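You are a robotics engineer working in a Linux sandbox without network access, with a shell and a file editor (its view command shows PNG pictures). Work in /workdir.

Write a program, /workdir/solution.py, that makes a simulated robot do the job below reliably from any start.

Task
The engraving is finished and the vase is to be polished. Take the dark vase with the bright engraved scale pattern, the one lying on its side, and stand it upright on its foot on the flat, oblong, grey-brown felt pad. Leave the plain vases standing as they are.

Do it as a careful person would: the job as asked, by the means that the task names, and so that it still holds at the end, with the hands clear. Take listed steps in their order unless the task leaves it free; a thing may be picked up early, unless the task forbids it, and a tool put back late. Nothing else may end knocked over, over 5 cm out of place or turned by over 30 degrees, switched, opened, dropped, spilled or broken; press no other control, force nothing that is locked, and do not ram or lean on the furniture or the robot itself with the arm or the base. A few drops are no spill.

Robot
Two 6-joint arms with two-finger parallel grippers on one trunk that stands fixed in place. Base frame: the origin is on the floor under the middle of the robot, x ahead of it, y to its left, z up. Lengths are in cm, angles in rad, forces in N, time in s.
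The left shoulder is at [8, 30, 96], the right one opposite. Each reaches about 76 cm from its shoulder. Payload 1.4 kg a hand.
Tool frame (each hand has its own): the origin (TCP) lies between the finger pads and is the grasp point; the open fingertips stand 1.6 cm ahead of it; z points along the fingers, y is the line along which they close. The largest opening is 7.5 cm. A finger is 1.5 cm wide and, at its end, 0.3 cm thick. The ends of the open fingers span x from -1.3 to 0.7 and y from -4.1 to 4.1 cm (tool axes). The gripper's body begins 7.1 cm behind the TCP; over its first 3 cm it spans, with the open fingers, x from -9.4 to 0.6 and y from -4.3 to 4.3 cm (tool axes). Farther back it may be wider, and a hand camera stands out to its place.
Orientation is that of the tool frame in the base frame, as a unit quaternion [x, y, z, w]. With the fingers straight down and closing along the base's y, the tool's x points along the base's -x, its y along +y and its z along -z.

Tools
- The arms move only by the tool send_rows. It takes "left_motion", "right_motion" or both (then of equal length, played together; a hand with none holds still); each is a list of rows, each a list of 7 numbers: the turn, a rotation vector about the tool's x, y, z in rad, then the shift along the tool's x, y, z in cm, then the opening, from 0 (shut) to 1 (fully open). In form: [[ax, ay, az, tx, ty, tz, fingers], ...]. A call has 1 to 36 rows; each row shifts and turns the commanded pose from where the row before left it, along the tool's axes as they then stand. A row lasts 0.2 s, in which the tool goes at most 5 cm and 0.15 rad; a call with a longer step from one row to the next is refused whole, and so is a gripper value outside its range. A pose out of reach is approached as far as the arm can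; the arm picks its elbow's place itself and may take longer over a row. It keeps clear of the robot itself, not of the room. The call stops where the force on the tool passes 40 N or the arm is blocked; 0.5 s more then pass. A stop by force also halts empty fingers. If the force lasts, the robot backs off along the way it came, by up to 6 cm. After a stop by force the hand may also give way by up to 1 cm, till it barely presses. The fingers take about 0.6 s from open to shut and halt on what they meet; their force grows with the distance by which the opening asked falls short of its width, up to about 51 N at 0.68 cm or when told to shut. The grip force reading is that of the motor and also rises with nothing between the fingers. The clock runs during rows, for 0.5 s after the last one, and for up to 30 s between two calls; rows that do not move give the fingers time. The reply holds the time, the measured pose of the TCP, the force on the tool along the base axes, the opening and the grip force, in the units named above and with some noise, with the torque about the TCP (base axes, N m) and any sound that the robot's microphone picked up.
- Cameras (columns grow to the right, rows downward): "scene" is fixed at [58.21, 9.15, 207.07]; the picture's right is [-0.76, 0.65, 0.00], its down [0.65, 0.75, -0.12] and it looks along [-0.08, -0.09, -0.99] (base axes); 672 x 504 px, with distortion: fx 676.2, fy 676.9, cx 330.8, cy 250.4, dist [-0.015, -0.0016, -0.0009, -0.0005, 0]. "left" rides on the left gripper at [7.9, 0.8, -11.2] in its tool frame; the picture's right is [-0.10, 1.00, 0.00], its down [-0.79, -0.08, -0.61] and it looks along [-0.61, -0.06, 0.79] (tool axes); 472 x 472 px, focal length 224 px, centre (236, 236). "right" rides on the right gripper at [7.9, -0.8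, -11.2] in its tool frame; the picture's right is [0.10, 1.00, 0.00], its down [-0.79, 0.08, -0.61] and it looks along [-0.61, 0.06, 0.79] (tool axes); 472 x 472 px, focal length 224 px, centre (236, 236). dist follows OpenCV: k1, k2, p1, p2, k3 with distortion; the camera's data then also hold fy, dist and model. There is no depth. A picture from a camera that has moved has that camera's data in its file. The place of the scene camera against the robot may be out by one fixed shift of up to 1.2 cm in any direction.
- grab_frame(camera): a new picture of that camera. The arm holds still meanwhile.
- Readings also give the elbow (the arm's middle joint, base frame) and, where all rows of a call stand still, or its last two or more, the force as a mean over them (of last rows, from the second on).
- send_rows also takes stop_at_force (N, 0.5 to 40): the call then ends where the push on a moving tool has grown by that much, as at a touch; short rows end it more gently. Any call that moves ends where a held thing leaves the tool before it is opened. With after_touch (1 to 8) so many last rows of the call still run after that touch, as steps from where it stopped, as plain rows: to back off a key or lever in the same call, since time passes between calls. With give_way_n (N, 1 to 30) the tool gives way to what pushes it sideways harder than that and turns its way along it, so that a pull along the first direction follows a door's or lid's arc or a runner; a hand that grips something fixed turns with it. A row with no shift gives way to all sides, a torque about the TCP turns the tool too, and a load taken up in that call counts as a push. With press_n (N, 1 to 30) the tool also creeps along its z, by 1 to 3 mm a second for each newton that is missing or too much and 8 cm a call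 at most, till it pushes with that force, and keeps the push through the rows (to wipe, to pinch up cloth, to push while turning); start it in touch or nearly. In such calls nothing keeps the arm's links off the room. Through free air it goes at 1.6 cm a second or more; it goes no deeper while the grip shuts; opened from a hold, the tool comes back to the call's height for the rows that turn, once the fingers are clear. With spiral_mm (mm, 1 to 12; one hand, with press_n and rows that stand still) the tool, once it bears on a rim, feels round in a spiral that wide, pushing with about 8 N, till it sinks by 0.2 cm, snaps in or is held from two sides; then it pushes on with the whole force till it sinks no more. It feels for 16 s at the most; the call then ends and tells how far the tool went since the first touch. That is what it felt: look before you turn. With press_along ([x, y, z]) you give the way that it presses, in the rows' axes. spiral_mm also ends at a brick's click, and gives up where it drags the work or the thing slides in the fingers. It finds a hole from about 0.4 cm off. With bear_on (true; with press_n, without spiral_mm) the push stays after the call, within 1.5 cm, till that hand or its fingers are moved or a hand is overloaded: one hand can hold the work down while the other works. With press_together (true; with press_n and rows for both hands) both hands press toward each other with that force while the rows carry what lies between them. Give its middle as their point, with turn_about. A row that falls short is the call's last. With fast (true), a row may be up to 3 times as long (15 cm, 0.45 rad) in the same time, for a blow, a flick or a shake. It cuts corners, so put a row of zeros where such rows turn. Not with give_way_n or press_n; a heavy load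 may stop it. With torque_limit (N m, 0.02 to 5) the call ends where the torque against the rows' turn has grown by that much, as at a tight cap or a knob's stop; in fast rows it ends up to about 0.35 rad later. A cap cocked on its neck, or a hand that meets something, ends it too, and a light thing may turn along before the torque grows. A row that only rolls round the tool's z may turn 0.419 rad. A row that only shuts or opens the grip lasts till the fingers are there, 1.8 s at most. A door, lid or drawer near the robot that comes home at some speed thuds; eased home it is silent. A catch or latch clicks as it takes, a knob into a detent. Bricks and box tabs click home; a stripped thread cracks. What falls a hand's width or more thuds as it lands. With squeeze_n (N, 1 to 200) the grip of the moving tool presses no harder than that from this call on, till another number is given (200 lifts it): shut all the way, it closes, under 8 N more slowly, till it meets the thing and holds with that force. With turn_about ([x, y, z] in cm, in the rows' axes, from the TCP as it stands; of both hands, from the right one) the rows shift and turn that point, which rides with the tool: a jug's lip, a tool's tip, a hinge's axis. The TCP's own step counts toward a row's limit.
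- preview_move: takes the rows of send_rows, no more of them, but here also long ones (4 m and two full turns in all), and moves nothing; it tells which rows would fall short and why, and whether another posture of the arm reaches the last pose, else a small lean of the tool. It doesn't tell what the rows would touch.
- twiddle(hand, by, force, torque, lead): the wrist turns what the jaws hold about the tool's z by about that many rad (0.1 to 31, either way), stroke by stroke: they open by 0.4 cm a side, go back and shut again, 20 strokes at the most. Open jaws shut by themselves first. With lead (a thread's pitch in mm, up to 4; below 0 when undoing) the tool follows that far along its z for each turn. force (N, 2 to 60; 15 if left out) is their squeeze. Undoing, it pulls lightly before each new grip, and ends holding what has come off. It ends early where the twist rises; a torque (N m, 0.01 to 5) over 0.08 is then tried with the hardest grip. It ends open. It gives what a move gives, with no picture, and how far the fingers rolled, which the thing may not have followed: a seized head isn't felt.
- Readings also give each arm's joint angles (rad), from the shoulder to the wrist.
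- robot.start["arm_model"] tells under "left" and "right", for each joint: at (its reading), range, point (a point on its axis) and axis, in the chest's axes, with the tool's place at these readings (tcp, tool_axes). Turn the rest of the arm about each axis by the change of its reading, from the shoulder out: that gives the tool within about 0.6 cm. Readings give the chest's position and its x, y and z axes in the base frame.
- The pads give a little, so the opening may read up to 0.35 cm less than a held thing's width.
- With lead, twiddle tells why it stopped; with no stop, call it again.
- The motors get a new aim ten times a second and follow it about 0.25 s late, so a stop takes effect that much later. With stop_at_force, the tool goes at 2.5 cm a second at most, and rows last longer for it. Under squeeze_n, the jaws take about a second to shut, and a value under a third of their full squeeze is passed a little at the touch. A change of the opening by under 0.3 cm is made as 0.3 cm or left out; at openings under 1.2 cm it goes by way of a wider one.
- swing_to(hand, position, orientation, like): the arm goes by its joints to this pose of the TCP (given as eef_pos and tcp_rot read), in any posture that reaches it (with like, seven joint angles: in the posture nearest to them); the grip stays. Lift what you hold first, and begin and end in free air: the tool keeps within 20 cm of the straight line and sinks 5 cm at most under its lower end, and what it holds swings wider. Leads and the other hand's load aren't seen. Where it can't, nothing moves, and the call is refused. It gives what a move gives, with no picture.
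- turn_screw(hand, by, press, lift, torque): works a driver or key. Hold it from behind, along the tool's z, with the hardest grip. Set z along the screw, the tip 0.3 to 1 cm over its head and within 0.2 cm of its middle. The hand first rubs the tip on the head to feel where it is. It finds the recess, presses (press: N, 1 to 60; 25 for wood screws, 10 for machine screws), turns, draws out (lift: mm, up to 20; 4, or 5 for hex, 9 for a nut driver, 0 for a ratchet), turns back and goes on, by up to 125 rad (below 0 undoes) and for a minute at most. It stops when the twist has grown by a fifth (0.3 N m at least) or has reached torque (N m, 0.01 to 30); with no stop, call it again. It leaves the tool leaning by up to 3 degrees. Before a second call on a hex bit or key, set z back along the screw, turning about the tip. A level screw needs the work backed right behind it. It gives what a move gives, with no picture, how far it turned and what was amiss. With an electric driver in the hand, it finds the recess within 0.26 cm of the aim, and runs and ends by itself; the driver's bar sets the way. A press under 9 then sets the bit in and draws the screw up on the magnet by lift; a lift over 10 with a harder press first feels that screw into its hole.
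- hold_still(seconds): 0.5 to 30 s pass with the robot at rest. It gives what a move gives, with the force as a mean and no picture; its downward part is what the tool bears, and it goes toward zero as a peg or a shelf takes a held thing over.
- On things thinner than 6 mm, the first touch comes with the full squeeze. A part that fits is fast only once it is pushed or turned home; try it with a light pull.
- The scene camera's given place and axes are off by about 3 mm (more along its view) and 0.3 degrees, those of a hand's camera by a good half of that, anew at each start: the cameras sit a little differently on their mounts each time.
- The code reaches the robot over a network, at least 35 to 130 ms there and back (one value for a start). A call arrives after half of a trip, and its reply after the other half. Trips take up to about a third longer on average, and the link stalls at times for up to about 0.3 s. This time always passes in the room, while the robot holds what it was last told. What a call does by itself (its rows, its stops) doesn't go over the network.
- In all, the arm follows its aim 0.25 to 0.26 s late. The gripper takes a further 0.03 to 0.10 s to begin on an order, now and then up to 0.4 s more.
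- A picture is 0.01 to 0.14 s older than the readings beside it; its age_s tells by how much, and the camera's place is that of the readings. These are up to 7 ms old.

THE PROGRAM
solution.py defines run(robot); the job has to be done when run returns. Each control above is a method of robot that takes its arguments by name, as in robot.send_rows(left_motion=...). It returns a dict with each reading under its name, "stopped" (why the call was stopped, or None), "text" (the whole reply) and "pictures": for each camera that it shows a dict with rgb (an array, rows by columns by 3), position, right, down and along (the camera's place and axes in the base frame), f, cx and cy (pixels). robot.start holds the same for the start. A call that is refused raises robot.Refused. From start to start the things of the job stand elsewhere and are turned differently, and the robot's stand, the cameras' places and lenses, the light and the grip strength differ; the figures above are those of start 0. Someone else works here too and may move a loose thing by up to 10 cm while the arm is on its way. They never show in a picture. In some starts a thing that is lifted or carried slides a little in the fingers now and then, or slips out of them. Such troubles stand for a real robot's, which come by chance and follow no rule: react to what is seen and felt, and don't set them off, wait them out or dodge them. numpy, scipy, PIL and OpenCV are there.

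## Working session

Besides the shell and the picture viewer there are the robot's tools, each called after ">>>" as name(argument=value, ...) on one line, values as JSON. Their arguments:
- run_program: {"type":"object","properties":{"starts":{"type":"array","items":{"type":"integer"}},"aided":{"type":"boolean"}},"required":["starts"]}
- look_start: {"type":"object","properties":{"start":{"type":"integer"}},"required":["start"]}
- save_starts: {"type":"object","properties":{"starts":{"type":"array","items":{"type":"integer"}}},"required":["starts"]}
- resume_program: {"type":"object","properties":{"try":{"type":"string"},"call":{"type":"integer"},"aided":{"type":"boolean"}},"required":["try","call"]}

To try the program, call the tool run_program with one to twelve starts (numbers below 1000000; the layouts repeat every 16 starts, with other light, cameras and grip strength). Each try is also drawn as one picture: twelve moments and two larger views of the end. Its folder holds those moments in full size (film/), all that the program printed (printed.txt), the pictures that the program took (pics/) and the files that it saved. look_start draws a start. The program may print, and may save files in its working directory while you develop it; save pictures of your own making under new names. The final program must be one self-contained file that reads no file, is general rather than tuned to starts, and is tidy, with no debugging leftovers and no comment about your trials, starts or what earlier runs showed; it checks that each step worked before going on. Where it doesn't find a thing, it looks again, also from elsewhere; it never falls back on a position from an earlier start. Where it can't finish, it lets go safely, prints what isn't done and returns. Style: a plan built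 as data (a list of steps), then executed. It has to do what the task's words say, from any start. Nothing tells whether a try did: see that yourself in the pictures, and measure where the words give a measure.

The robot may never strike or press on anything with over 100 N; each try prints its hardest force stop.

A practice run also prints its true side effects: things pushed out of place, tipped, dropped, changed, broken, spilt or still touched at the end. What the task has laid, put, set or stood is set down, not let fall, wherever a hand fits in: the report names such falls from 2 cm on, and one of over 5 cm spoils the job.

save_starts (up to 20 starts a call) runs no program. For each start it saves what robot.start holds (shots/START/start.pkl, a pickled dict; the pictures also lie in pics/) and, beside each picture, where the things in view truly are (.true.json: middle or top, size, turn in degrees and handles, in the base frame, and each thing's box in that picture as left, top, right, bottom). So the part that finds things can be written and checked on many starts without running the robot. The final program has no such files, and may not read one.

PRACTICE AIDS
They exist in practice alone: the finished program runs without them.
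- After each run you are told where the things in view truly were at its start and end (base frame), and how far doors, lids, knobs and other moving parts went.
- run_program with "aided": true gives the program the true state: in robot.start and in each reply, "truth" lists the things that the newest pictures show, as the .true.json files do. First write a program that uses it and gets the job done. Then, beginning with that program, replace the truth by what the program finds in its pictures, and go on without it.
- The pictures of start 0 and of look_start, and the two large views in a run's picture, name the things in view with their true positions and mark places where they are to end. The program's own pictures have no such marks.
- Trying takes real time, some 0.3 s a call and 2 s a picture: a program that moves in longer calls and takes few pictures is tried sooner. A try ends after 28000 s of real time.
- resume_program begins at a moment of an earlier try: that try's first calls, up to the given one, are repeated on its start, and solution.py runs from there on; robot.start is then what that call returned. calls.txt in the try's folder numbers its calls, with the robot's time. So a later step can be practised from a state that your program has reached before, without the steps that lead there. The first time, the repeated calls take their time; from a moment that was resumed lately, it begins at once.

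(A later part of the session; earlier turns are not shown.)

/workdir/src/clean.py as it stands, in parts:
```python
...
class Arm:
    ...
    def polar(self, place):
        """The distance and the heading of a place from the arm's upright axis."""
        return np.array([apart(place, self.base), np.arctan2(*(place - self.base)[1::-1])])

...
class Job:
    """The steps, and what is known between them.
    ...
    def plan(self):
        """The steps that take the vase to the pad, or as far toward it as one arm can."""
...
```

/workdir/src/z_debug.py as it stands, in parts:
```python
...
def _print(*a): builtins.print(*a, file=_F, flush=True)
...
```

```bash
cd /workdir; python dev/summ.py '015_*' | cut -c1-260; grep -v 'spot\|fit \|mouth' runs/015_start17/debug.txt | sed -n '/== grip/,$p' | cut -c1-170 | head -190
```

```text
015_start14 OK grips 1 off 0.5 z 3.8-4.5 tilt 2 min fit 1.11 pad 0.20 mouth 0.71 none 0 cpu 23.4 t 94.4 
015_start15 OK grips 1 off 1.3 z 4.1-4.3 tilt 2 min fit 1.36 pad 0.35 mouth 0.69 none 0 cpu 18.8 t 77.5 
015_start17 OK grips 3 off 1.0 z 3.7-4.4 tilt 3 min fit 1.19 pad 0.20 mouth 0.60 none 1 cpu 47.3 t 205.3 slid 28.6>35.2 @lift; >>> Could not lift the vase: it has slipped and needs a new grip.
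015_start18 OK grips 1 off 0.5 z 3.8-4.5 tilt 1 min fit 1.33 pad 0.25 mouth 0.60 none 0 cpu 23.7 t 89.2 
015_start19 OK grips 1 off 0.8 z 4.0-4.7 tilt 1 min fit 1.30 pad 0.15 mouth 0.61 none 0 cpu 22.7 t 82.8 
015_start20 OK grips 1 off 0.4 z 3.4-4.4 tilt 2 min fit 1.09 pad 0.07 mouth 0.55 none 0 cpu 26.4 t 93.4 
015_start21 OK grips 1 off 0.9 z 3.9-4.4 tilt 1 min fit 1.30 pad 0.29 mouth 0.54 none 0 cpu 18.6 t 75.2 
015_start22 OK grips 1 off 0.6 z 4.1-4.4 tilt 1 min fit 1.28 pad 0.27 mouth 0.63 none 0 cpu 20.0 t 79.9 
015_start24 OK grips 1 off 0.6 z 3.3-4.1 tilt 1 min fit 1.32 pad 0.16 mouth 0.61 none 0 cpu 22.8 t 85.2 
015_start25 OK grips 1 off 1.1 z 3.1-4.1 tilt 2 min fit 1.19 pad 0.29 mouth 0.69 none 0 cpu 22.4 t 94.2 
015_start27 OK grips 1 off 0.4 z 3.4-4.3 tilt 5 min fit 1.32 pad 0.27 mouth 0.62 none 0 cpu 27.9 t 104.1 
015_start29 OK grips 1 off 0.7 z 3.5-4.5 tilt 2 min fit 1.29 pad 0.30 mouth 0.56 none 0 cpu 23.6 t 85.9 
== grip
    fingers 0.00 4.93 [ 69.03  21.26 101.41]
      pic 9 left TRUE [68.8, 21.3, 92.3] tilt 0 z 72.1 pad [65.1, -19.8, 73.1]
      held h 28.58 neck [ 0.   -0.13  0.1 ] axis [0.52 0.79]
      pic 10 scene TRUE [68.8, 21.3, 92.3] tilt 0 z 72.1 pad [65.1, -19.8, 73.1]
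      pad 0.65 [ 65.17 -18.78  74.  ]
== lift
    t31.4 l to [ 69.03  21.26 101.41] r 63.6 err [0.08 0.06 0.43] rot [-0.1 -0.8 -0. ] strain [ 2 13 -6  2  1 -1] load 7.7 borne 7.6 w 4.93 elb 1.68/1.68
    t33.8 l to [ 68.96  21.33 106.01] r 63.6 err [ 0.04  0.08 -0.39] rot [0.1 0.1 0.1] strain [ -1 -17 -13  18  -1  -2] load 8.7 borne 8.4 w 4.91 elb 1.62/1.62
      pic 11 left TRUE [69.0, 21.3, 95.9] tilt 1 z 75.6 pad [65.1, -19.8, 73.1]
      held h 28.57 neck [-0.   -0.12  0.11] axis [ 0.38 -0.23]
== carry
      dest [66.   4.5 72.1] offset [ 0.28 -0.01] foot [68.91 21.72 72.1 ]
    t36.9 l to [ 68.59  17.1  106.  ] r 63.9 err [0.01 0.07 0.42] rot [-0.2 -0.5 -0.4] strain [  4  11 -10  20   2  -4] load 8.7 borne 8.0 w 4.91 elb 1.58/1.58
      pic 12 left TRUE [68.6, 17.2, 96.8] tilt 1 z 76.5 pad [65.1, -19.8, 73.1]
      held h 28.64 neck [-0.   -0.14  0.09] axis [ 0.29 -0.11]
      pic 13 scene TRUE [68.6, 17.2, 96.8] tilt 1 z 76.5 pad [65.1, -19.8, 73.1]
      pad 0.65 [ 65.17 -18.78  74.  ]
      dest [66.   4.5 72.1] offset [ 0.79 -0.02] foot [68.24 18.03 77.05]
    t40.9 l to [ 67.91  12.43 106.07] r 64.4 err [-0.13 -0.13  0.23] rot [ 0.3 -0.2 -0.1] strain [  3  17 -13  22  -1  -5] load 8.7 borne 8.0 w 4.91 elb 1.56/1.56
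      pic 14 left TRUE [67.7, 12.4, 96.7] tilt 1 z 76.4 pad [65.1, -19.8, 73.1]
      held h 28.24 neck [-0.02 -0.13  0.43] axis [ 2.79 -1.54]
    t43.8 l to [ 68.22  10.87 105.67] r 65.1 err [-0.07 -0.04  0.16] rot [-0.1 -0.2 -0.3] strain [  2  21 -15  24   0 -11] load 8.7 borne 7.9 w 4.91 elb 1.50/1.50
      pic 15 left TRUE [68.1, 11.3, 96.2] tilt 3 z 75.8 pad [65.1, -19.8, 73.1]
      held h 28.62 neck [0.   0.05 0.1 ] axis [ 1.5  -0.64]
      pic 16 scene TRUE [68.1, 11.3, 96.2] tilt 3 z 75.8 pad [65.1, -19.8, 73.1]
      pad 0.66 [ 65.17 -18.78  74.  ]
      dest [66.5  4.  72.1] offset [-0.05  0.01] foot [68.01 11.09 76.48]
    t47.2 l to [ 67.21   7.86 106.05] r 65.1 err [-0.03 -0.18 -0.03] rot [0.4 0.1 0.1] strain [ 1 20 -1  0  0 -1] load 8.7 borne 8.6 w 4.91 elb 1.50/1.50
      pic 17 left TRUE [67.2, 8.0, 96.4] tilt 2 z 76.0 pad [65.1, -19.8, 73.1]
      held h 28.60 neck [0.   0.06 0.1 ] axis [ 1.97 -1.17]
      pic 18 scene TRUE [67.2, 7.9, 96.4] tilt 2 z 76.0 pad [65.1, -19.8, 73.1]
      pad 0.59 [ 65.21 -19.18  74.  ]
      dest [66.   4.5 72.1] offset [ 0.74 -0.01] foot [66.94  8.33 76.69]
    t50.3 l to [ 66.3    3.58 106.03] r 65.8 err [-0.03  0.12  0.  ] rot [-0.  -0.6 -0.1] strain [  5  21 -22  33   6  -5] load 8.7 borne 7.7 w 4.91 elb 1.47/1.47
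      pic 19 left TRUE [66.4, 4.0, 96.4] tilt 2 z 75.9 pad [65.1, -19.8, 73.1]
      held h 28.58 neck [-0.   -0.16  0.12] axis [ 0.35 -0.95]
      pic 20 scene TRUE [66.4, 4.0, 96.4] tilt 2 z 75.9 pad [65.1, -19.8, 73.1]
      pad 0.51 [ 65.21 -19.18  74.  ]
      dest [66.   4.  72.1] offset [1.06 0.  ] foot [65.78  4.43 76.72]
== set_down
    t53.8 l to [ 66.75   4.33 105.04] r 66.0 err [-0.05 -0.11  0.03] rot [0.  0.3 0.1] strain [-3 23 -1  2 -4  4] load 8.7 borne 8.5 w 4.91 elb 1.47/1.47
    t55.4 l to [ 66.75   4.33 104.07] r 66.0 err [ 0.04 -0.11  0.05] rot [ 0.  -0.2  0. ] strain [-5 20 11 -6 -6  4] load 8.7 borne 8.6 w 4.91 elb 1.49/1.49
    t57.0 l to [ 66.75   4.33 103.12] r 66.0 err [0.03 0.01 0.11] rot [ 0.  -0.3  0. ] strain [-4 20 10 -4 -4  5] load 8.7 borne 8.5 w 4.91 elb 1.51/1.51
    t58.5 l to [ 66.75   4.33 102.23] r 66.0 err [-0.   -0.05  0.08] rot [-0.1 -0.3 -0.2] strain [-1 20 10 -4  2  1] load 8.7 borne 8.6 w 4.91 elb 1.53/1.52
    t60.1 l to [ 66.75   4.33 101.31] r 66.0 err [0.09 0.   0.71] rot [ 0.  -1.1 -0.1] strain [-2 24 14  1 -2 -7] load 8.7 borne 8.3 w 4.91 elb 1.54/1.54
    t61.7 l to [ 66.75   4.33 101.03] r 66.0 err [ 0.12 -0.16  0.91] rot [ 0.  -1.7 -0. ] strain [ 1 26 20 34  3 -7] load 8.7 borne 7.0 w 4.91 elb 1.54/1.54
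    t64.5 l to [ 66.75   4.33 101.96] r 66.0 err [ 0.13 -0.05 -0.31] rot [ 0.1 -0.2 -0.2] strain [ -2 -22  -7  23  -1  -7] load 0.0 borne -0.5 w 4.91 elb 1.51/1.51
== let_go
    fingers 0.72 5.42 [ 66.84   4.16 101.58]
    fingers 1.00 7.51 [ 66.83   4.16 101.58]
== withdraw
    t72.4 l to [ 59.48   7.31 102.75] r 58.1 err [ 0.06  0.06 -0.23] rot [-0.   0.   0.2] strain [ -2 -17   5  17  -4  -1] load 0.0 borne -0.6 w 7.51 elb 1.84/1.84
    t77.4 l to [ 48.49  12.04 114.  ] r 46.1 err [-0.3   0.15  0.05] rot [-0.1  0.   0.2] strain [  2  -5 -17  14   2   7] load 0.0 borne -0.2 w 7.51 elb 1.50/1.51
== survey
    t78.4 l to [ 28.19  18.53 120.  ] r 25.0 err [-0.08  0.08  0.44] rot [ 0.1 -0.9  0.3] strain [2 6 8 2 3 6] load 0.0 borne -0.3 w 7.51 elb 1.37/1.37
    t79.5 r to [ 28.2 -18.5 120. ] r 25.0 err [0.07 0.13 0.05] rot [-0.4 -0.2 -0.1] strain [ 2 -1  0  5  9  2] load 0.0 borne -0.3 w 7.51 elb 1.38/1.38
      pic 21 left TRUE [66.8, 4.2, 92.3] tilt 0 z 72.1 pad [65.1, -19.8, 73.1]
      pic 22 right TRUE [66.8, 4.2, 92.3] tilt 0 z 72.1 pad [65.1, -19.8, 73.1]
      pic 23 scene TRUE [66.8, 4.2, 92.3] tilt 0 z 72.1 pad [65.1, -19.8, 73.1]
      pad 0.56 [ 65.21 -19.18  74.  ]
== face
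    t82.8 l to [ 30.99  30.02 120.  ] r 25.0 err [0.06 0.03 0.06] rot [-0.1 -0.3  0. ] strain [ 0  1 -1  5 -2  1] load 0.0 borne -0.2 w 7.51 elb 1.38/1.38
    t83.8 r to [ 46.32  -6.87 113.64] r 46.5 err [ 0.17 -0.16 -0.24] rot [0.4 0.6 0.3] strain [  3  -9   8 -10  -5  -3] load 0.0 borne 0.4 w 7.51 elb 1.49/1.49
== reach
      pic 24 right TRUE [66.8, 4.2, 92.3] tilt 0 z 72.1 pad [65.1, -19.8, 73.1]
    t87.2 r to [ 53.97  -2.84 110.67] r 55.1 err [ 0.1  -0.    0.07] rot [ 0.2 -0.1  0.1] strain [ -2   9  -2 -11  -9  -6] load 0.0 borne 0.4 w 7.51 elb 1.22/1.22
      pic 25 right TRUE [66.8, 4.2, 92.3] tilt 0 z 72.1 pad [65.1, -19.8, 73.1]
    t90.8 r to [ 57.67  -0.9  105.89] r 59.3 err [-0.02  0.09  0.08] rot [-0.  -0.1 -0.2] strain [ -5  12  10 -11 -10  -3] load 0.0 borne 0.2 w 7.51 elb 1.46/1.46
      pic 26 right TRUE [66.8, 4.2, 92.3] tilt 0 z 72.1 pad [65.1, -19.8, 73.1]
    t93.5 r to [ 61.12   1.03 103.75] r 63.3 err [-0.11 -0.05 -0.36] rot [-0.3  0.6  0.1] strain [ -3  12 -10 -18  -2   2] load 0.0 borne 0.7 w 7.51 elb 1.45/1.45
      pic 27 right TRUE [66.8, 4.2, 92.3] tilt 0 z 72.1 pad [65.1, -19.8, 73.1]
    t96.3 r to [ 63.48   2.29 102.7 ] r 65.9 err [0.   0.08 0.3 ] rot [ 0.1 -0.6  0.1] strain [ -3  14 -11  -9   1   2] load 0.0 borne 0.4 w 7.51 elb 1.41/1.41
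      pic 28 right TRUE [66.8, 4.2, 92.3] tilt 0 z 72.1 pad [65.1, -19.8, 73.1]
    t99.2 r to [ 66.9    4.24 101.99] r 69.9 err [ 0.02 -0.01 -0.12] rot [ 0.1  0.3 -0.1] strain [ -3  13  -9 -15  -6  -3] load 0.0 borne 0.5 w 7.51 elb 1.26/1.26
      pic 29 right TRUE [66.8, 4.2, 92.3] tilt 0 z 72.1 pad [65.1, -19.8, 73.1]
== grip
    fingers 0.00 4.88 [ 67.04   4.2  102.08]
      pic 30 right TRUE [66.8, 4.2, 92.3] tilt 0 z 72.1 pad [65.1, -19.8, 73.1]
      held h 28.62 neck [ 0.    0.08 -0.25] axis [ 0.5  -0.34]
      pic 31 scene TRUE [66.8, 4.2, 92.3] tilt 0 z 72.1 pad [65.1, -19.8, 73.1]
      pad 0.49 [ 65.21 -19.18  74.  ]
== lift
    t105.7 r to [ 67.04   4.2  102.08] r 70.0 err [ 0.   -0.02  0.49] rot [ 0.3 -0.7 -0.1] strain [-2 15 -7  3 -6 -2] load 7.7 borne 7.6 w 4.88 elb 1.26/1.26
    t108.6 r to [ 66.9    4.04 106.69] r 69.8 err [-0.13 -0.01  2.72] rot [-0.2 -3.3  0.3] strain [-3 14  7 31 -2 -2] load 8.7 borne 7.4 w 4.54 elb 1.17/1.18
      pic 32 right TRUE [67.2, 4.3, 92.5] tilt 3 z 72.0 pad [65.1, -19.8, 73.1]
      held h 35.16 neck [ 0.22 -0.04  1.51] axis [0.85 8.1 ]
>>> Could not lift the vase: it has slipped and needs a new grip.
== set_down
    t112.0 r to [ 65.39   3.25 108.38] r 68.1 err [0.04 0.23 0.9 ] rot [-0.  -1.3  0.1] strain [  0 -12  25  19   2  -4] load 8.7 borne 7.8 w 4.54 elb 1.34/1.34
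    t113.6 r to [ 65.39   3.25 108.32] r 68.1 err [-0.02 -0.05  0.87] rot [ 0.  -1.6  0.1] strain [-2 -7 25 41 -4 -6] load 8.7 borne 7.0 w 4.54 elb 1.35/1.36
    t116.4 r to [ 65.39   3.24 109.28] r 68.1 err [-0.03  0.11 -0.52] rot [0.1 0.2 0. ] strain [ -1 -18 -17  22  -6  -4] load 0.0 borne -0.4 w 4.52 elb 1.33/1.32
== let_go
    fingers 0.67 5.02 [ 65.43   3.25 108.69]
    fingers 1.00 7.51 [ 65.4    3.33 108.68]
== withdraw
    t124.1 r to [ 58.44  -0.53 108.86] r 60.2 err [ 0.01  0.09 -0.18] rot [-0.1 -0.   0.1] strain [  2 -16   5  17   0   0] load 0.0 borne -0.6 w 7.51 elb 1.70/1.70
    t129.3 r to [ 47.99  -6.33 114.  ] r 48.2 err [-0.22 -0.22  0.17] rot [-0.   0.1 -0.1] strain [  0  -7 -10   9  -2  -1] load 0.0 borne -0.1 w 7.51 elb 1.41/1.41
== survey
    t130.4 l to [ 28.19  18.53 120.  ] r 25.0 err [-0.03 -0.03  0.04] rot [ 0.2 -0.3 -0. ] strain [ 1  5 -5  5  5  1] load 0.0 borne -0.2 w 7.51 elb 1.38/1.38
    t131.5 r to [ 28.2 -18.5 120. ] r 25.0 err [-0.1   0.09  0.48] rot [-0.3 -1.4 -0.2] strain [-3 11  1 12  4  2] load 0.0 borne -0.8 w 7.51 elb 1.38/1.38
      pic 33 left TRUE [66.4, 3.6, 92.3] tilt 0 z 72.1 pad [65.1, -19.8, 73.1]
      pic 34 right TRUE [66.4, 3.6, 92.3] tilt 0 z 72.1 pad [65.1, -19.8, 73.1]
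      pic 35 scene TRUE [66.4, 3.6, 92.3] tilt 0 z 72.1 pad [65.1, -19.8, 73.1]
      pad 0.55 [ 65.21 -19.18  74.  ]
== face
    t134.6 l to [ 30.99  30.02 120.  ] r 25.0 err [ 0.11  0.   -0.11] rot [-0.2  0.4  0.1] strain [-4 -6  2 -2 -7 -1] load 0.0 borne 0.1 w 7.51 elb 1.38/1.38
    t135.7 r to [ 45.9   -7.41 113.64] r 45.9 err [ 0.17 -0.13 -0.58] rot [0.3 0.9 0.2] strain [  4 -10  -1  -6  -2  -2] load 0.0 borne 0.4 w 7.51 elb 1.53/1.52
== reach
      pic 36 right TRUE [66.4, 3.6, 92.3] tilt 0 z 72.1 pad [65.1, -19.8, 73.1]
    t139.3 r to [ 53.47  -3.38 110.56] r 54.4 err [ 0.01  0.2  -0.08] rot [-0.1 -0.1  0.4] strain [  1  10 -10  -4  -4 -12] load 0.0 borne 0.3 w 7.51 elb 1.28/1.28
      pic 37 right TRUE [66.4, 3.6, 92.3] tilt 0 z 72.1 pad [65.1, -19.8, 73.1]
    t142.9 r to [ 57.29  -1.2  105.81] r 58.8 err [-0.05 -0.06  0.16] rot [ 0.1 -0.  -0.5] strain [ -4  15   8 -15  -6  -4] load 0.0 borne 0.3 w 7.51 elb 1.50/1.49
      pic 38 right TRUE [66.4, 3.6, 92.3] tilt 0 z 72.1 pad [65.1, -19.8, 73.1]
    t145.7 r to [ 60.66   0.49 103.76] r 62.6 err [-0.04 -0.   -0.2 ] rot [-0.1  0.  -0.1] strain [ -3  15 -15  -8  -4   5] load 0.0 borne 0.4 w 7.51 elb 1.49/1.49
      pic 39 right TRUE [66.4, 3.6, 92.3] tilt 0 z 72.1 pad [65.1, -19.8, 73.1]
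    t148.1 r to [ 63.01   1.71 102.66] r 65.2 err [-0.05 -0.01  0.08] rot [-0.  -0.1  0.2] strain [ -3  18 -17 -10   4   1] load 0.0 borne 0.4 w 7.51 elb 1.46/1.46
      pic 40 right TRUE [66.4, 3.6, 92.3] tilt 0 z 72.1 pad [65.1, -19.8, 73.1]
    t151.2 r to [ 66.41   3.52 101.91] r 69.1 err [ 0.04 -0.04  0.06] rot [0.2 0.  0.1] strain [ -3  18 -14 -13   1  -6] load 0.0 borne 0.5 w 7.51 elb 1.32/1.32
      pic 41 right TRUE [66.4, 3.6, 92.3] tilt 0 z 72.1 pad [65.1, -19.8, 73.1]
== grip
    fingers 0.00 4.91 [ 66.59   3.49 101.97]
      pic 42 right TRUE [66.4, 3.6, 92.3] tilt 0 z 72.1 pad [65.1, -19.8, 73.1]
      held h 28.55 neck [ 0.    0.06 -0.21] axis [ 0.36 -0.45]
      pic 43 scene TRUE [66.4, 3.6, 92.3] tilt 0 z 72.1 pad [65.1, -19.8, 73.1]
      pad 0.48 [ 65.21 -19.18  74.  ]
== lift
    t158.1 r to [ 66.59   3.49 101.97] r 69.2 err [ 0.03 -0.06  0.47] rot [ 0.2 -0.7 -0. ] strain [-1 16 -9  0  1 -1] load 7.7 borne 7.7 w 4.91 elb 1.31/1.31
    t160.5 r to [ 66.46   3.33 106.57] r 69.0 err [ 0.04 -0.01 -0.68] rot [ 0.1  0.3 -0. ] strain [ -3 -15 -20  24  -7   1] load 8.7 borne 8.3 w 4.91 elb 1.26/1.26
    t161.9 r to [ 66.46   3.33 106.57] r 69.0 err [ 0.05 -0.   -0.12] rot [0.1 0.2 0.1] strain [ -3 -17 -18  21  -8   2] load 8.7 borne 8.4 w 4.91 elb 1.24/1.24
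      pic 44 right TRUE [66.4, 3.6, 96.1] tilt 1 z 75.8 pad [65.1, -19.8, 73.1]
      held h 28.31 neck [-0.    0.08  0.02] axis [-0.1  -1.66]
== carry
      dest [ 65.21 -19.18  74.  ] offset [-0.29 -0.01] foot [66.38  4.04 72.1 ]
    t164.6 r to [ 66.47  -0.91 106.33] r 67.1 err [0.13 0.08 0.27] rot [-0.3 -0.2 -0.2] strain [ -2 -21  12  -5  -1  -1] load 8.7 borne 8.9 w 4.91 elb 1.36/1.36
      pic 45 right TRUE [66.4, -0.7, 96.3] tilt 1 z 76.1 pad [65.1, -19.8, 73.1]
      held h 28.41 neck [ 0.    0.12 -0.02] axis [-0.06 -1.42]
      pic 46 scene TRUE [66.4, -0.7, 96.4] tilt 1 z 76.1 pad [65.1, -19.8, 73.1]
      pad 0.35 [ 65.21 -19.18  74.  ]
      dest [ 65.21 -19.18  74.  ] offset [-0.47 -0.02] foot [66.4   0.56 76.88]
    t167.9 r to [ 66.22  -5.83 106.42] r 64.9 err [0.05 0.02 0.34] rot [ 0.1 -0.8  0.2] strain [ -3 -20  13   3   2   0] load 8.7 borne 8.6 w 4.81 elb 1.51/1.51
      pic 47 right TRUE [65.9, -5.6, 96.3] tilt 2 z 75.8 pad [65.1, -19.8, 73.1]
      held h 28.83 neck [0.   0.08 0.02] axis [0.02 1.94]
      pic 48 scene TRUE [65.9, -5.6, 96.3] tilt 2 z 75.8 pad [65.1, -19.8, 73.1]
      pad 0.20 [ 65.67 -19.51  74.  ]
      dest [ 65.21 -19.18  74.  ] offset [-2.18 -0.02] foot [66.58 -4.22 76.64]
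    t171.7 r to [ 64.43 -11.05 106.85] r 61.4 err [-0.1   0.09  0.29] rot [-0.1 -0.4 -0.4] strain [ -6 -15  11  -7  -5   4] load 8.7 borne 8.9 w 4.81 elb 1.75/1.75
      pic 49 right TRUE [64.5, -10.7, 96.8] tilt 1 z 76.5 pad [65.1, -19.8, 73.1]
      held h 28.86 neck [0.   0.06 0.01] axis [0.04 2.04]
      pic 50 scene TRUE [64.5, -10.7, 96.8] tilt 1 z 76.5 pad [65.1, -19.8, 73.1]
      pad 0.28 [ 65.57 -18.74  74.  ]
      dest [ 65.57 -18.74  74.  ] offset [-0.41 -0.02] foot [64.41 -9.51 76.97]
    t175.0 r to [ 64.97 -15.74 106.87] r 60.7 err [ 0.06 -0.12  0.23] rot [-0.  -0.5  0. ] strain [ -3 -15  12  -2  -2   4] load 8.7 borne 8.7 w 4.81 elb 1.78/1.78
      pic 51 right TRUE [65.2, -15.6, 96.8] tilt 1 z 76.5 pad [65.1, -19.8, 73.1]
      held h 28.87 neck [-0.    0.05 -0.01] axis [0.09 2.02]
      pic 52 scene TRUE [65.2, -15.6, 96.8] tilt 1 z 76.5 pad [65.1, -19.8, 73.1]
      pad 0.42 [ 65.13 -18.38  74.  ]
      dest [ 65.13 -18.38  74.  ] offset [ 0.13 -0.02] foot [ 64.89 -14.81  76.91]
    t177.8 r to [ 65.46 -19.41 106.89] r 60.4 err [-0.1   0.07 -0.17] rot [-0.1  0.1 -0. ] strain [ -4 -15   5  15   4   4] load 8.7 borne 8.2 w 4.81 elb 1.81/1.80
      pic 53 right TRUE [65.5, -19.0, 96.4] tilt 0 z 76.2 pad [65.1, -19.8, 73.1]
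      held h 28.90 neck [0.   0.05 0.  ] axis [0.06 2.43]
      pic 54 scene TRUE [65.5, -19.1, 96.4] tilt 0 z 76.2 pad [65.1, -19.8, 73.1]
      pad 0.50 [ 65.13 -18.38  74.  ]
      dest [ 65.13 -18.38  74.  ] offset [-0.3  -0.02] foot [ 65.2  -18.16  76.5 ]
== set_down
    t180.9 r to [ 65.12 -19.38 105.72] r 60.1 err [-0.07 -0.06  0.55] rot [ 0.1 -0.5 -0. ] strain [-3 19  9 -6  4  4] load 8.7 borne 8.7 w 4.81 elb 1.84/1.84
    t182.5 r to [ 65.12 -19.38 105.27] r 60.1 err [-0.09  0.1   0.21] rot [ 0.1 -0.4  0. ] strain [-2 22  5 -2 -3  4] load 8.7 borne 8.5 w 4.81 elb 1.85/1.85
    t184.1 r to [ 65.12 -19.38 104.48] r 60.1 err [ 0.02  0.   -0.02] rot [-0.  -0.3 -0.1] strain [-3 19  5  2 -4  5] load 8.7 borne 8.4 w 4.81 elb 1.87/1.87
    t185.7 r to [ 65.12 -19.38 103.46] r 60.1 err [0.09 0.   0.95] rot [ 0.1 -1.6 -0. ] strain [-3 24 14  7 -4  6] load 8.7 borne 8.1 w 4.81 elb 1.87/1.87
    t187.2 r to [ 65.12 -19.38 103.42] r 60.1 err [0.1  0.02 0.94] rot [ 0.1 -1.9  0. ] strain [-3 26 17 38 -5  5] load 8.7 borne 6.9 w 4.81 elb 1.88/1.88
    t190.0 r to [ 65.12 -19.38 104.38] r 60.1 err [ 0.13  0.02 -0.35] rot [ 0.1 -0.1 -0. ] strain [ -3 -23  -9  24  -6   1] load 0.0 borne -0.6 w 4.81 elb 1.85/1.85
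== let_go
    fingers 0.71 5.31 [ 65.26 -19.25 103.94]
    fingers 1.00 7.51 [ 65.26 -19.25 103.94]
== withdraw
    t197.8 r to [ 57.4  -20.68 104.49] r 52.2 err [-0.12  0.   -0.24] rot [0.  0.3 0.1] strain [  0 -11   1  11   2  -1] load 0.0 borne -0.4 w 7.51 elb 2.14/2.14
    t203.2 r to [ 45.47 -22.82 114.  ] r 40.1 err [-0.29 -0.07  0.09] rot [-0.2 -0.2  0.2] strain [  0   1 -18  12   1   1] load 0.0 borne -0.2 w 7.51 elb 1.71/1.71
== survey
    t204.2 l to [ 28.19  18.53 120.  ] r 25.0 err [-0.03 -0.1   0.01] rot [0.3 0.  0. ] strain [-1 -2  2 -1  5  0] load 0.0 borne 0.0 w 7.51 elb 1.38/1.38
    t205.3 r to [ 28.2 -18.5 120. ] r 25.0 err [0.   0.06 0.02] rot [-0.2 -0.3  0.1] strain [ 0  4 -6  7  4 -1] load 0.0 borne -0.3 w 7.51 elb 1.38/1.38
      pic 55 left TRUE [65.6, -19.0, 94.2] tilt 0 z 74.0 pad [65.0, -19.8, 73.1]
      pic 56 right TRUE [65.6, -19.0, 94.2] tilt 0 z 74.0 pad [65.0, -19.8, 73.1]
      pic 57 scene TRUE [65.6, -19.0, 94.2] tilt 0 z 74.0 pad [65.0, -19.8, 73.1]
      pad 0.51 [ 65.13 -18.38  74.  ]
>>> The engraved vase stands upright on the felt pad.
cpu 47.3 t 205.3
```

View /workdir/runs/015_start17/film.png

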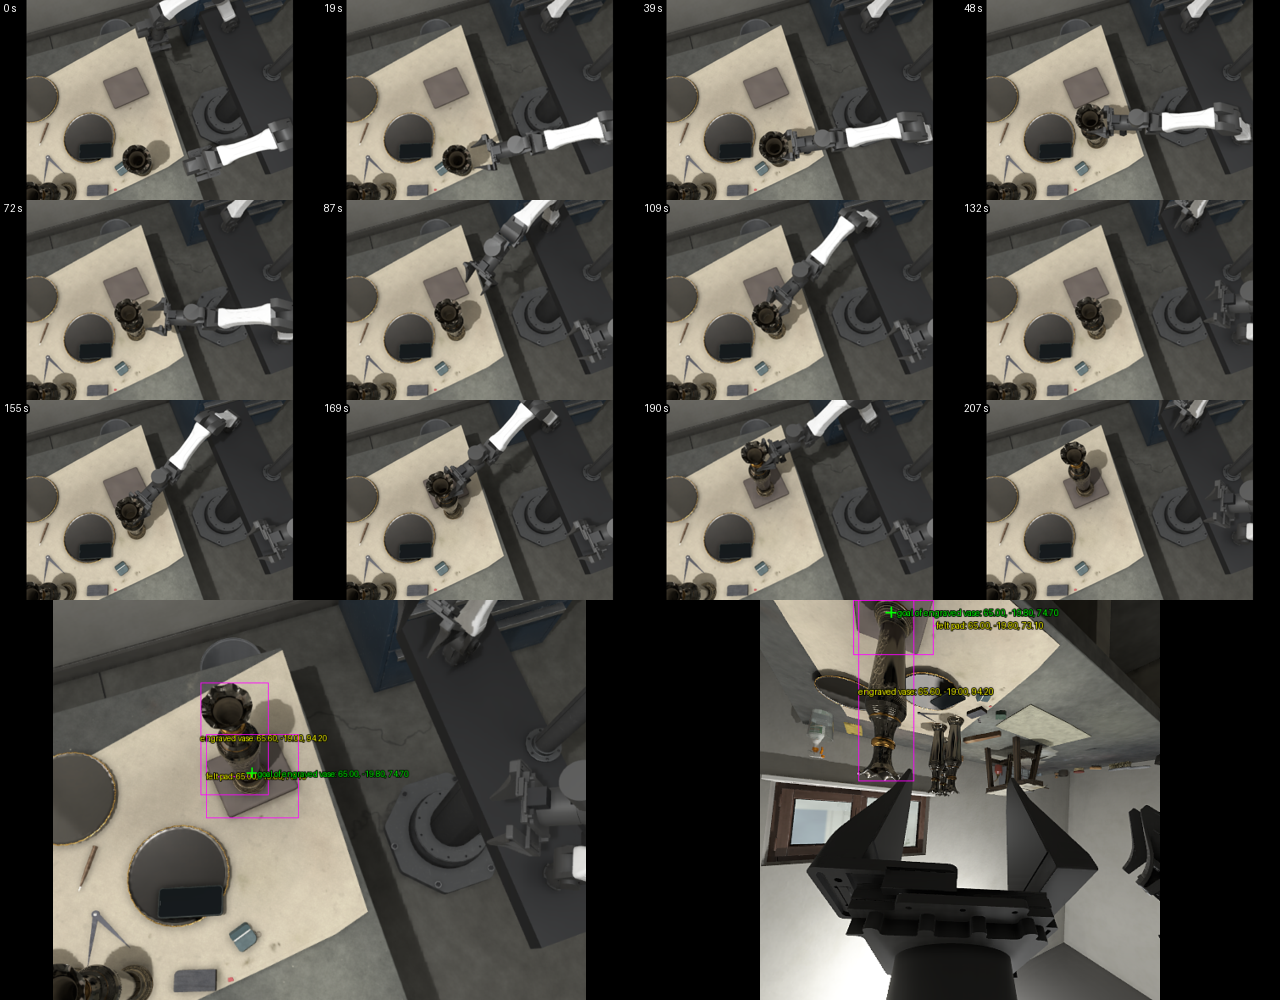

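```bash
cd /workdir/src && cat > z_fake.py <<'E'

# ---- test: act as if vase and pad had stood 10 cm elsewhere until the hand is on its way
import random
_rng = random.Random()
_FK = dict(n=0, surveyed=False, d=None, until=0)
_sv = Job.survey
def _survey(s):
    _sv(s)
    if not _FK['surveyed']:
        _FK['surveyed'] = True
        _rng.seed(int(s.foot[0] * 1000))
        a = _rng.choice([100, 135, 180, 225, 260]); b = _rng.uniform(0, 360)
        arm = s.plan()[0].args[0]
        h = arm.polar(s.foot)[1] + np.radians(a)
        _FK['d'] = 10 * np.array([np.cos(h), np.sin(h), 0]); _FK['until'] = _rng.choice([0, 2, 3, 4]); _FK['arm'] = arm
        s.foot = s.foot + _FK['d']
        s.pad = s.pad._replace(middle=s.pad.middle + 10 * np.array([np.cos(np.radians(b)), np.sin(np.radians(b)), 0]))
        _print('>>> FAKE vase', a, 'until', _FK['until'], 'pad', round(b))
Job.survey = _survey
_si = Job.sight
def _sight(s):
    _FK['n'] += 1
    if _FK['n'] <= _FK['until']:
        s.vase = s.vase._replace(foot=s.vase.foot - _FK['d'])
        r = _si(s)
        s.vase = s.vase._replace(foot=s.vase.foot + _FK['d'])
        return r
    return _si(s)
Job.sight = _sight
E
cat clean.py z_debug.py z_fake.py > ../solution.py
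```

```text
(no output)
```

>>> run_program(starts=[32,34,35,37,39,42,44,45], aided=true)

```text
start 32: the program ran to its end; ended at 99 s after 69 calls; force stops 0; side effects: none; picture: runs/016_start32/film.png
truly, at the start (base frame, cm): engraved vase middle [59.8, 16.4, 92.3], turned -58.0 degrees; felt pad middle [65.1, -14.8, 73.1]; earphone case ring middle [75.1, 24.9, 72.9], turned to -0.0 degrees (shut 0.0, open 75.0); earphone case middle [78.3, 25.3, 73.2], turned -162.0 degrees; earphone case lid middle [79.2, 22.8, 73.7], turned to 28.0 degrees (shut 0.0, open 100.0)
truly, at the end (base frame, cm): engraved vase middle [65.3, -14.7, 94.2], turned -84.0 degrees; felt pad middle [65.0, -14.8, 73.1]
truly, parts that move: earphone case ring turns from 0 (shut) to 75 (open) degrees: -0 at the start, -0 to -0 on the way, -0 at the end; earphone case lid turns from 0 (shut) to 100 (open) degrees: 28 at the start, 28 to 28 on the way, 28 at the end
The engraved vase stands upright on the felt pad.

start 34: the program ran to its end; ended at 88 s after 58 calls; force stops 0; side effects: none; picture: runs/016_start34/film.png
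truly, at the start (base frame, cm): engraved vase middle [53.6, 7.7, 92.3], turned -86.0 degrees; felt pad middle [60.1, -19.8, 73.1]; earphone case middle [73.3, 20.3, 73.2], turned -162.0 degrees; earphone case lid middle [74.2, 17.8, 73.7], turned to 28.0 degrees (shut 0.0, open 100.0)
truly, at the end (base frame, cm): engraved vase middle [60.5, -19.4, 94.2], turned -111.0 degrees; felt pad middle [60.1, -19.8, 73.1]
truly, parts that move: earphone case lid turns from 0 (shut) to 100 (open) degrees: 28 at the start, 28 to 28 on the way, 28 at the end
The engraved vase stands upright on the felt pad.

start 35: the program ran to its end; ended at 93 s after 63 calls; force stops 0; side effects: none; picture: runs/016_start35/film.png
truly, at the start (base frame, cm): engraved vase middle [57.8, 16.7, 92.3], turned 79.0 degrees; felt pad middle [65.1, -14.8, 73.1]; earphone case middle [78.3, 25.3, 73.2], turned -162.0 degrees; earphone case lid middle [79.2, 22.8, 73.7], turned to 28.0 degrees (shut 0.0, open 100.0)
truly, at the end (base frame, cm): engraved vase middle [65.7, -14.9, 94.2], turned 51.0 degrees; felt pad middle [65.1, -14.8, 73.1]
truly, parts that move: earphone case lid turns from 0 (shut) to 100 (open) degrees: 28 at the start, 28 to 28 on the way, 28 at the end
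The engraved vase stands upright on the felt pad.

start 37: the program ran to its end; ended at 137 s after 89 calls; force stops 0; side effects: none; picture: runs/016_start37/film.png
truly, at the start (base frame, cm): engraved vase middle [61.5, 2.1, 92.3], turned -68.0 degrees; felt pad middle [65.1, -19.8, 73.1]; earphone case middle [78.3, 20.3, 73.2], turned -162.0 degrees; earphone case lid middle [79.2, 17.8, 73.7], turned to 28.0 degrees (shut 0.0, open 100.0)
truly, at the end (base frame, cm): engraved vase middle [65.7, -19.1, 94.2], turned -89.0 degrees; felt pad middle [65.1, -19.8, 73.1]
truly, parts that move: earphone case lid turns from 0 (shut) to 100 (open) degrees: 28 at the start, 28 to 28 on the way, 28 at the end
Could not lift the vase: it has slipped and needs a new grip.
The engraved vase stands upright on the felt pad.

start 39: the program ran to its end; ended at 83 s after 55 calls; force stops 0; side effects: none; picture: runs/016_start39/film.png
truly, at the start (base frame, cm): engraved vase middle [69.0, 8.7, 92.3], turned 126.0 degrees; felt pad middle [65.1, -14.8, 73.1]; earphone case middle [78.3, 25.3, 73.2], turned -162.0 degrees; earphone case lid middle [79.2, 22.8, 73.7], turned to 28.0 degrees (shut 0.0, open 100.0)
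truly, at the end (base frame, cm): engraved vase middle [65.4, -14.6, 94.2], turned 108.0 degrees; felt pad middle [65.1, -14.8, 73.1]
truly, parts that move: earphone case lid turns from 0 (shut) to 100 (open) degrees: 28 at the start, 28 to 28 on the way, 28 at the end
The engraved vase stands upright on the felt pad.

start 42: the program ran to its end; ended at 98 s after 68 calls; force stops 0; side effects: none; picture: runs/016_start42/film.png
truly, at the start (base frame, cm): engraved vase middle [66.7, 21.9, 92.3], turned -87.0 degrees; felt pad middle [65.1, -14.8, 73.1]; earphone case middle [78.3, 25.4, 73.2], turned -162.0 degrees; earphone case lid middle [79.2, 22.8, 73.7], turned to 28.0 degrees (shut 0.0, open 100.0)
truly, at the end (base frame, cm): engraved vase middle [65.1, -15.6, 94.2], turned -116.0 degrees; felt pad middle [65.1, -14.8, 73.1]
truly, parts that move: earphone case lid turns from 0 (shut) to 100 (open) degrees: 28 at the start, 28 to 28 on the way, 28 at the end
The engraved vase stands upright on the felt pad.

start 44: the program ran to its end; ended at 99 s after 70 calls; force stops 0; side effects: none; picture: runs/016_start44/film.png
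truly, at the start (base frame, cm): engraved vase middle [57.2, 19.9, 92.3], turned 79.0 degrees; felt pad middle [65.1, -9.8, 73.1]; earphone case middle [78.3, 30.3, 73.2], turned -162.0 degrees; earphone case lid middle [79.2, 27.8, 73.7], turned to 28.0 degrees (shut 0.0, open 100.0)
truly, at the end (base frame, cm): engraved vase middle [65.4, -9.1, 94.2], turned 57.0 degrees; felt pad middle [65.0, -9.8, 73.1]
truly, parts that move: earphone case lid turns from 0 (shut) to 100 (open) degrees: 28 at the start, 28 to 28 on the way, 28 at the end
The engraved vase stands upright on the felt pad.

start 45: the program ran to its end; ended at 155 s after 96 calls; force stops 0; side effects: none; picture: runs/016_start45/film.png
truly, at the start (base frame, cm): engraved vase middle [58.7, 18.1, 92.3], turned 93.0 degrees; felt pad middle [65.1, -14.8, 73.1]; earphone case middle [78.3, 25.3, 73.2], turned -162.0 degrees; earphone case lid middle [79.2, 22.8, 73.7], turned to 28.0 degrees (shut 0.0, open 100.0)
truly, at the end (base frame, cm): engraved vase middle [65.1, -14.4, 94.2], turned 64.0 degrees; felt pad middle [65.0, -14.8, 73.1]
truly, parts that move: earphone case lid turns from 0 (shut) to 100 (open) degrees: 28 at the start, 28 to 28 on the way, 28 at the end
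Could not lift the vase: it has slipped and needs a new grip.
The engraved vase stands upright on the felt pad.
```

```bash
cd /workdir; ls runs | tail -10; grep -c '_FK' solution.py; python dev/summ.py '016_*' | cut -c1-300; for s in 32 37 44; do echo "--- $s"; sed -n '1,/== lift/p' runs/016_start$s/debug.txt | grep -v 'spot\|strain.*r 25.0\|TRUE' | cut -c1-120; done
```

```text
015_start27
015_start29
016_start32
016_start34
016_start35
016_start37
016_start39
016_start42
016_start44
016_start45
10
016_start32 OK grips 1 off 0.3 z 4.0-4.4 tilt 1 min fit 1.21 pad 0.11 mouth 0.58 none 0 cpu 26.6 t 97.2 >>> FAKE vase 135 until 3 pad 22
016_start34 OK grips 1 off 0.6 z 3.5-4.4 tilt 1 min fit 1.24 pad 0.31 mouth 0.70 none 0 cpu 24.9 t 85.0 >>> FAKE vase 180 until 0 pad 29
016_start35 OK grips 1 off 0.6 z 4.3-4.6 tilt 1 min fit 1.24 pad 0.26 mouth 0.57 none 0 cpu 24.0 t 90.6 >>> FAKE vase 260 until 0 pad 356
016_start37 OK grips 2 off 0.9 z 4.3-4.7 tilt 1 min fit 1.23 pad 0.24 mouth 0.78 none 0 cpu 35.7 t 135.7 >>> FAKE vase 135 until 0 pad 51; slid 28.5>34.2 @lift; >>> Could not lift the vase: it has slipped and needs a new grip.; slid 28.7>30.9 @lift
016_start39 OK grips 1 off 0.4 z 3.5-4.1 tilt 1 min fit 1.22 pad 0.29 mouth 0.76 none 0 cpu 24.1 t 80.8 >>> FAKE vase 135 until 0 pad 117
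016_start42 OK grips 1 off 0.8 z 3.9-4.2 tilt 1 min fit 1.34 pad 0.23 mouth 0.64 none 0 cpu 25.7 t 96.1 >>> FAKE vase 260 until 3 pad 15
016_start44 OK grips 1 off 0.8 z 3.9-4.7 tilt 1 min fit 1.21 pad 0.14 mouth 0.56 none 0 cpu 28.1 t 97.2 >>> FAKE vase 260 until 4 pad 327
016_start45 OK grips 2 off 0.4 z 4.0-4.5 tilt 3 min fit 1.32 pad 0.27 mouth 0.77 none 0 cpu 43.6 t 152.4 >>> FAKE vase 225 until 0 pad 196; slid 29.2>35.8 @lift; >>> Could not lift the vase: it has slipped and needs a new grip.
--- 32
== survey
    t1.3 l to [ 28.19  18.52 120.  ] r 25.0 err [0.03 0.05 0.95] rot [-0.2 -2.1 -0.3] strain [ 1  8 18 11 -4 -6] load 0.
    t2.6 r to [ 28.2  -18.51 120.  ] r 25.0 err [0.13 0.13 0.52] rot [-0.5 -1.5 -0.2] strain [ 6  6  3 18 13  6] load 0.
      fit ('1.64', array([63.02, 14.12, 76.16]), array([-0.01,  0.03,  1.  ])) [1.64 0.68]
      fit ('1.55', array([59.72, 15.87, 70.87]), array([0.07, 0.03, 1.  ])) [1.55 0.43]
      pad 0.69 [ 64.27 -14.05  74.  ]
      mouth 0.96 [59.22 16.32 72.1 ] near [63.02 14.12 72.1 ]
>>> FAKE vase 135 until 3 pad 22
== face
    t6.2 l to [ 30.99  30.01 120.  ] r 25.0 err [ 0.04 -0.08  0.16] rot [ 0.1 -0.3  0.5] strain [-6 -1  6  0 -3  4] load
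    t7.2 r to [ 33.2   -0.42 113.64] r 40.2 err [ 0.14 -0.06  0.22] rot [ 0.4 -0.1  0.5] strain [ 3 -3  9 -4 -4 -8] load
== reach
      fit ('1.85', array([59.22, 16.02, 71.39]), array([0.05, 0.  , 1.  ])) [1.85 1.81 0.65]
    t10.8 r to [ 39.65   5.3  108.59] r 48.8 err [-0.01 -0.04 -0.31] rot [ 0.   0.6 -0.3] strain [ -3   7  -5 -18  -5   
      fit ('1.72', array([59.83, 16.25, 71.84]), array([ 0.02, -0.02,  1.  ])) [1.72 1.69 0.73]
    t15.1 r to [ 42.53   8.21 104.38] r 52.9 err [0.04 0.2  0.15] rot [-0.5 -0.4  0.3] strain [ -2   9  12 -12   5   1] 
      fit ('1.62', array([61.13, 17.93, 71.65]), array([ 0.02, -0.04,  1.  ])) [1.62 1.61 0.6 ]
    t18.1 r to [ 43.79   9.42 104.19] r 54.6 err [-0.15 -0.06 -0.32] rot [0.1 0.2 0. ] strain [ -5  14 -16  15   2   3] 
      fit ('1.64', array([59.79, 16.79, 71.81]), array([0.07, 0.01, 1.  ])) [1.64 0.52]
    t23.7 r to [ 49.56   6.68 109.05] r 56.9 err [ 0.06 -0.1  -0.03] rot [0.3 0.2 0.2] strain [ -4  12 -12   9   0  -2] 
      fit ('1.57', array([59.24, 16.23, 72.12]), array([ 0.04, -0.  ,  1.  ])) [1.57 1.56 0.6 ]
    t27.4 r to [ 51.83   8.81 104.64] r 60.1 err [-0.05  0.1   0.21] rot [-0.2 -0.1 -0. ] strain [  1  13   9 -14  -1  -
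      fit ('1.44', array([58.91, 16.73, 72.09]), array([0.06, 0.01, 1.  ])) [1.44 1.41 0.46]
    t30.5 r to [ 54.82  12.   102.4 ] r 64.4 err [ 0.09 -0.    0.05] rot [0.3 0.1 0.3] strain [  3  10   0 -20   0  -1] 
      fit ('1.71', array([58.7 , 16.34, 72.34]), array([0.06, 0.01, 1.  ])) [1.71 1.69 0.59]
    t33.1 r to [ 56.94  13.83 101.45] r 67.2 err [-0.03  0.14  0.31] rot [-0.2 -0.4 -0. ] strain [  2  13  -4 -17  -2  -
      fit ('1.66', array([58.87, 16.67, 72.36]), array([0.05, 0.  , 1.  ])) [1.66 1.64 0.54]
    t36.3 r to [ 60.22  16.75 100.93] r 71.6 err [ 0.07 -0.09  0.25] rot [ 0.2 -0.5  0.1] strain [  0  15 -11  -9   2   
      fit ('1.65', array([59.33, 16.83, 72.49]), array([ 0.03, -0.01,  1.  ])) [1.65 1.62 0.61]
== grip
    fingers 0.00 4.86 [ 60.36  16.64 101.29]
      fit ('1.55', array([59.26, 16.85, 72.51]), array([ 0.03, -0.01,  1.  ])) [1.55 0.76 0.45]
      held h 28.80 neck [-0.    0.09 -0.11] axis [0.45 1.82]
      pad 0.69 [ 64.32 -14.16  74.  ]
      mouth 0.91 [59.42 16.44 72.1 ] near [60.22 16.64 72.1 ]
== lift
--- 37
== survey
    t1.3 l to [ 28.19  18.52 120.  ] r 25.0 err [0.09 0.02 0.13] rot [-0.2 -0.4 -0.3] strain [ 1  1  0  5 -3 -4] load 0.
    t2.6 r to [ 28.2  -18.51 120.  ] r 25.0 err [0.15 0.17 0.26] rot [-0.5 -0.9 -0.1] strain [ 4  2 -1 14 12  4] load 0.
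      fit ('1.64', array([62.97,  1.97, 74.95]), array([0.03, 0.  , 1.  ])) [1.64]
      fit ('1.38', array([61.73,  1.88, 71.76]), array([0.08, 0.03, 1.  ])) [1.38 0.45]
      pad 0.64 [ 64.46 -19.66  74.  ]
      mouth 0.97 [61.17  1.77 72.1 ] near [62.97  1.97 72.1 ]
>>> FAKE vase 135 until 0 pad 51
== face
    t6.0 l to [ 30.99  30.01 120.  ] r 25.0 err [ 0.03 -0.01 -0.07] rot [-0.1  0.2  0.4] strain [-4 -2  0 -1 -4  5] load
    t7.1 r to [ 32.6   -9.9  113.64] r 33.3 err [ 0.16 -0.09  0.1 ] rot [0.4 0.5 0.3] strain [  4 -10  16 -14  -2  -4] l
== reach
      fit ('1.42', array([60.79,  1.99, 72.19]), array([0.08, 0.02, 1.  ])) [1.42 0.64 0.55]
    t13.3 r to [ 49.43  -5.2  109.32] r 50.0 err [-0.05  0.03 -0.53] rot [ 0.   0.7 -0.1] strain [ -4   7  -7 -13   2   
      fit ('1.55', array([60.61,  1.67, 72.69]), array([0.05, 0.02, 1.  ])) [1.55 1.55 0.5 ]
    t17.1 r to [ 52.2   -3.52 105.21] r 53.3 err [-0.1   0.27 -0.13] rot [-0.4 -0.  -0.1] strain [-2  9  6 -8 -2 -2] loa
      fit ('1.55', array([61.09,  2.62, 72.61]), array([ 0.03, -0.  ,  1.  ])) [1.55 1.54 0.61]
    t20.2 r to [ 55.34  -1.32 102.97] r 57.1 err [ 0.04  0.   -0.05] rot [0.3 0.1 0.1] strain [  1  10  -4 -14  -3   1] 
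      fit ('1.55', array([61.64,  3.42, 72.87]), array([ 0.01, -0.03,  1.  ])) [1.55 1.55 0.57]
    t23.3 r to [ 57.98   0.35 102.02] r 60.2 err [0.06 0.05 0.13] rot [ 0.  -0.4  0.1] strain [-3 11 -7 -6 -5  1] load 0
      fit ('1.51', array([60.46,  2.6 , 72.79]), array([ 0.03, -0.01,  1.  ])) [1.51 1.51 0.44]
    t25.9 r to [ 61.38   2.3  101.37] r 64.1 err [-0.04 -0.07 -0.06] rot [-0.   0.2  0. ] strain [ -2  14 -11 -12  -3  -
      fit ('1.42', array([61.16,  2.74, 72.79]), array([ 0.01, -0.02,  1.  ])) [1.42 0.86 0.66]
== grip
    fingers 0.00 5.02 [ 61.4    2.21 101.34]
      fit ('1.44', array([61.13,  2.77, 72.81]), array([ 0.01, -0.02,  1.  ])) [1.44 0.61 0.49]
      held h 28.54 neck [ 0.    0.1  -0.02] axis [ 0.33 -0.28]
      pad 0.64 [ 64.75 -19.77  74.  ]
      mouth 0.92 [61.33  2.09 72.1 ] near [61.33  2.29 72.1 ]
== lift
--- 44
== survey
    t1.3 l to [ 28.2   18.52 120.  ] r 25.0 err [ 0.01 -0.05  0.12] rot [ 0.3 -0.5  0.3] strain [ 2  4 -2  7  7  6] load
    t2.6 r to [ 28.2  -18.52 120.  ] r 25.0 err [0.07 0.01 0.06] rot [-0.1 -0.3  0. ] strain [ 4  2 -2  6  4  1] load 0.
      fit ('1.87', array([57.59, 19.88, 72.24]), array([ 0.01, -0.  ,  1.  ])) [1.87]
      fit ('1.35', array([61.07, 18.91, 73.16]), array([0.04, 0.09, 1.  ])) [1.35 0.44 0.34]
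      pad 0.64 [64.56 -9.19 74.  ]
      mouth 0.96 [56.99 20.28 72.1 ] near [57.59 19.88 72.1 ]
>>> FAKE vase 260 until 4 pad 327
== face
    t6.2 l to [ 30.99  30.   120.  ] r 25.0 err [ 0.11  0.   -0.03] rot [-0.3 -0.  -0.1] strain [-5 -2 -1  3 -9 -5] load
    t7.2 r to [ 35.5   -4.54 113.64] r 39.0 err [ 0.18 -0.11  0.26] rot [ 0.4 -0.   0.3] strain [ 4 -5 14 -8 -4 -3] load
== reach
      fit ('1.35', array([59.57, 20.09, 74.29]), array([0.02, 0.05, 1.  ])) [1.35 1.32]
    t11.4 r to [ 44.57   2.   111.48] r 50.1 err [ 0.07  0.06 -0.39] rot [-0.1  0.3  0.3] strain [-1  7 -8 -5 -1 -8] loa
      fit ('1.36', array([59.28, 20.18, 74.09]), array([0.01, 0.04, 1.  ])) [1.36 1.35 0.51]
    t15.2 r to [ 47.23   4.59 106.62] r 53.8 err [ 0.06 -0.03 -0.08] rot [ 0.2 -0.1 -0.3] strain [ 3 11  4 -4  1 -3] loa
      fit ('1.46', array([58.46, 20.75, 74.48]), array([-0.  ,  0.01,  1.  ])) [1.46 1.42 0.66]
    t18.0 r to [ 48.92   6.66 104.85] r 56.5 err [ 0.03  0.05 -0.22] rot [-0.1  0.5 -0.1] strain [  3   7  13 -18  -2   
      fit ('1.41', array([58.23, 21.37, 74.67]), array([-0., -0.,  1.])) [1.41 1.4  0.64]
    t20.9 r to [ 51.23   9.02 103.83] r 59.7 err [ 0.04  0.01 -0.17] rot [ 0.1 -0.1  0.2] strain [ 3  8 -6 -9 -1  2] loa
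      fit ('1.31', array([57.69, 20.83, 74.7 ]), array([-0., -0.,  1.])) [1.31 0.47 0.39]
    t25.6 r to [ 49.27  12.62 107.53] r 60.7 err [ 0.01 -0.01 -0.27] rot [-0.1  0.2 -0.1] strain [  4  10 -13  13  -1  -
      fit ('1.38', array([58.31, 21.49, 74.65]), array([-0.03, -0.03,  1.  ])) [1.38 1.36 0.52]
    t28.9 r to [ 51.9   15.18 105.  ] r 64.4 err [-0.08  0.05 -0.  ] rot [-0.   0.2  0.1] strain [  3  12   5 -12   3   
      fit ('1.30', array([57.31, 20.82, 74.52]), array([ 0., -0.,  1.])) [1.3 1.3 0.5]
    t31.8 r to [ 54.15  17.67 103.69] r 67.8 err [0.04 0.03 0.1 ] rot [-0.2 -0.2 -0.1] strain [  4  11  -5 -10   3  -3] 
      fit ('1.37', array([57.1 , 21.04, 74.58]), array([-0.  , -0.01,  1.  ])) [1.37 1.35 0.48]
    t35.2 r to [ 56.96  20.75 103.18] r 71.9 err [-0.13  0.17  0.04] rot [-0.  -0.   0.1] strain [  1  11  -5 -11   1   
      fit ('1.36', array([56.88, 21.57, 74.56]), array([-0.01, -0.03,  1.  ])) [1.36 0.73 0.7 ]
== grip
    fingers 0.00 4.96 [ 56.8   20.98 103.05]
      fit ('1.57', array([57.19, 21.47, 74.61]), array([-0.02, -0.02,  1.  ])) [1.57 0.72 0.44]
      held h 28.45 neck [ 0.01  0.01 -0.24] axis [ 0.62 -1.86]
      pad 0.64 [64.41 -9.44 74.  ]
      mouth 0.83 [57.02 20.22 72.1 ] near [56.62 20.82 72.1 ]
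== lift
```

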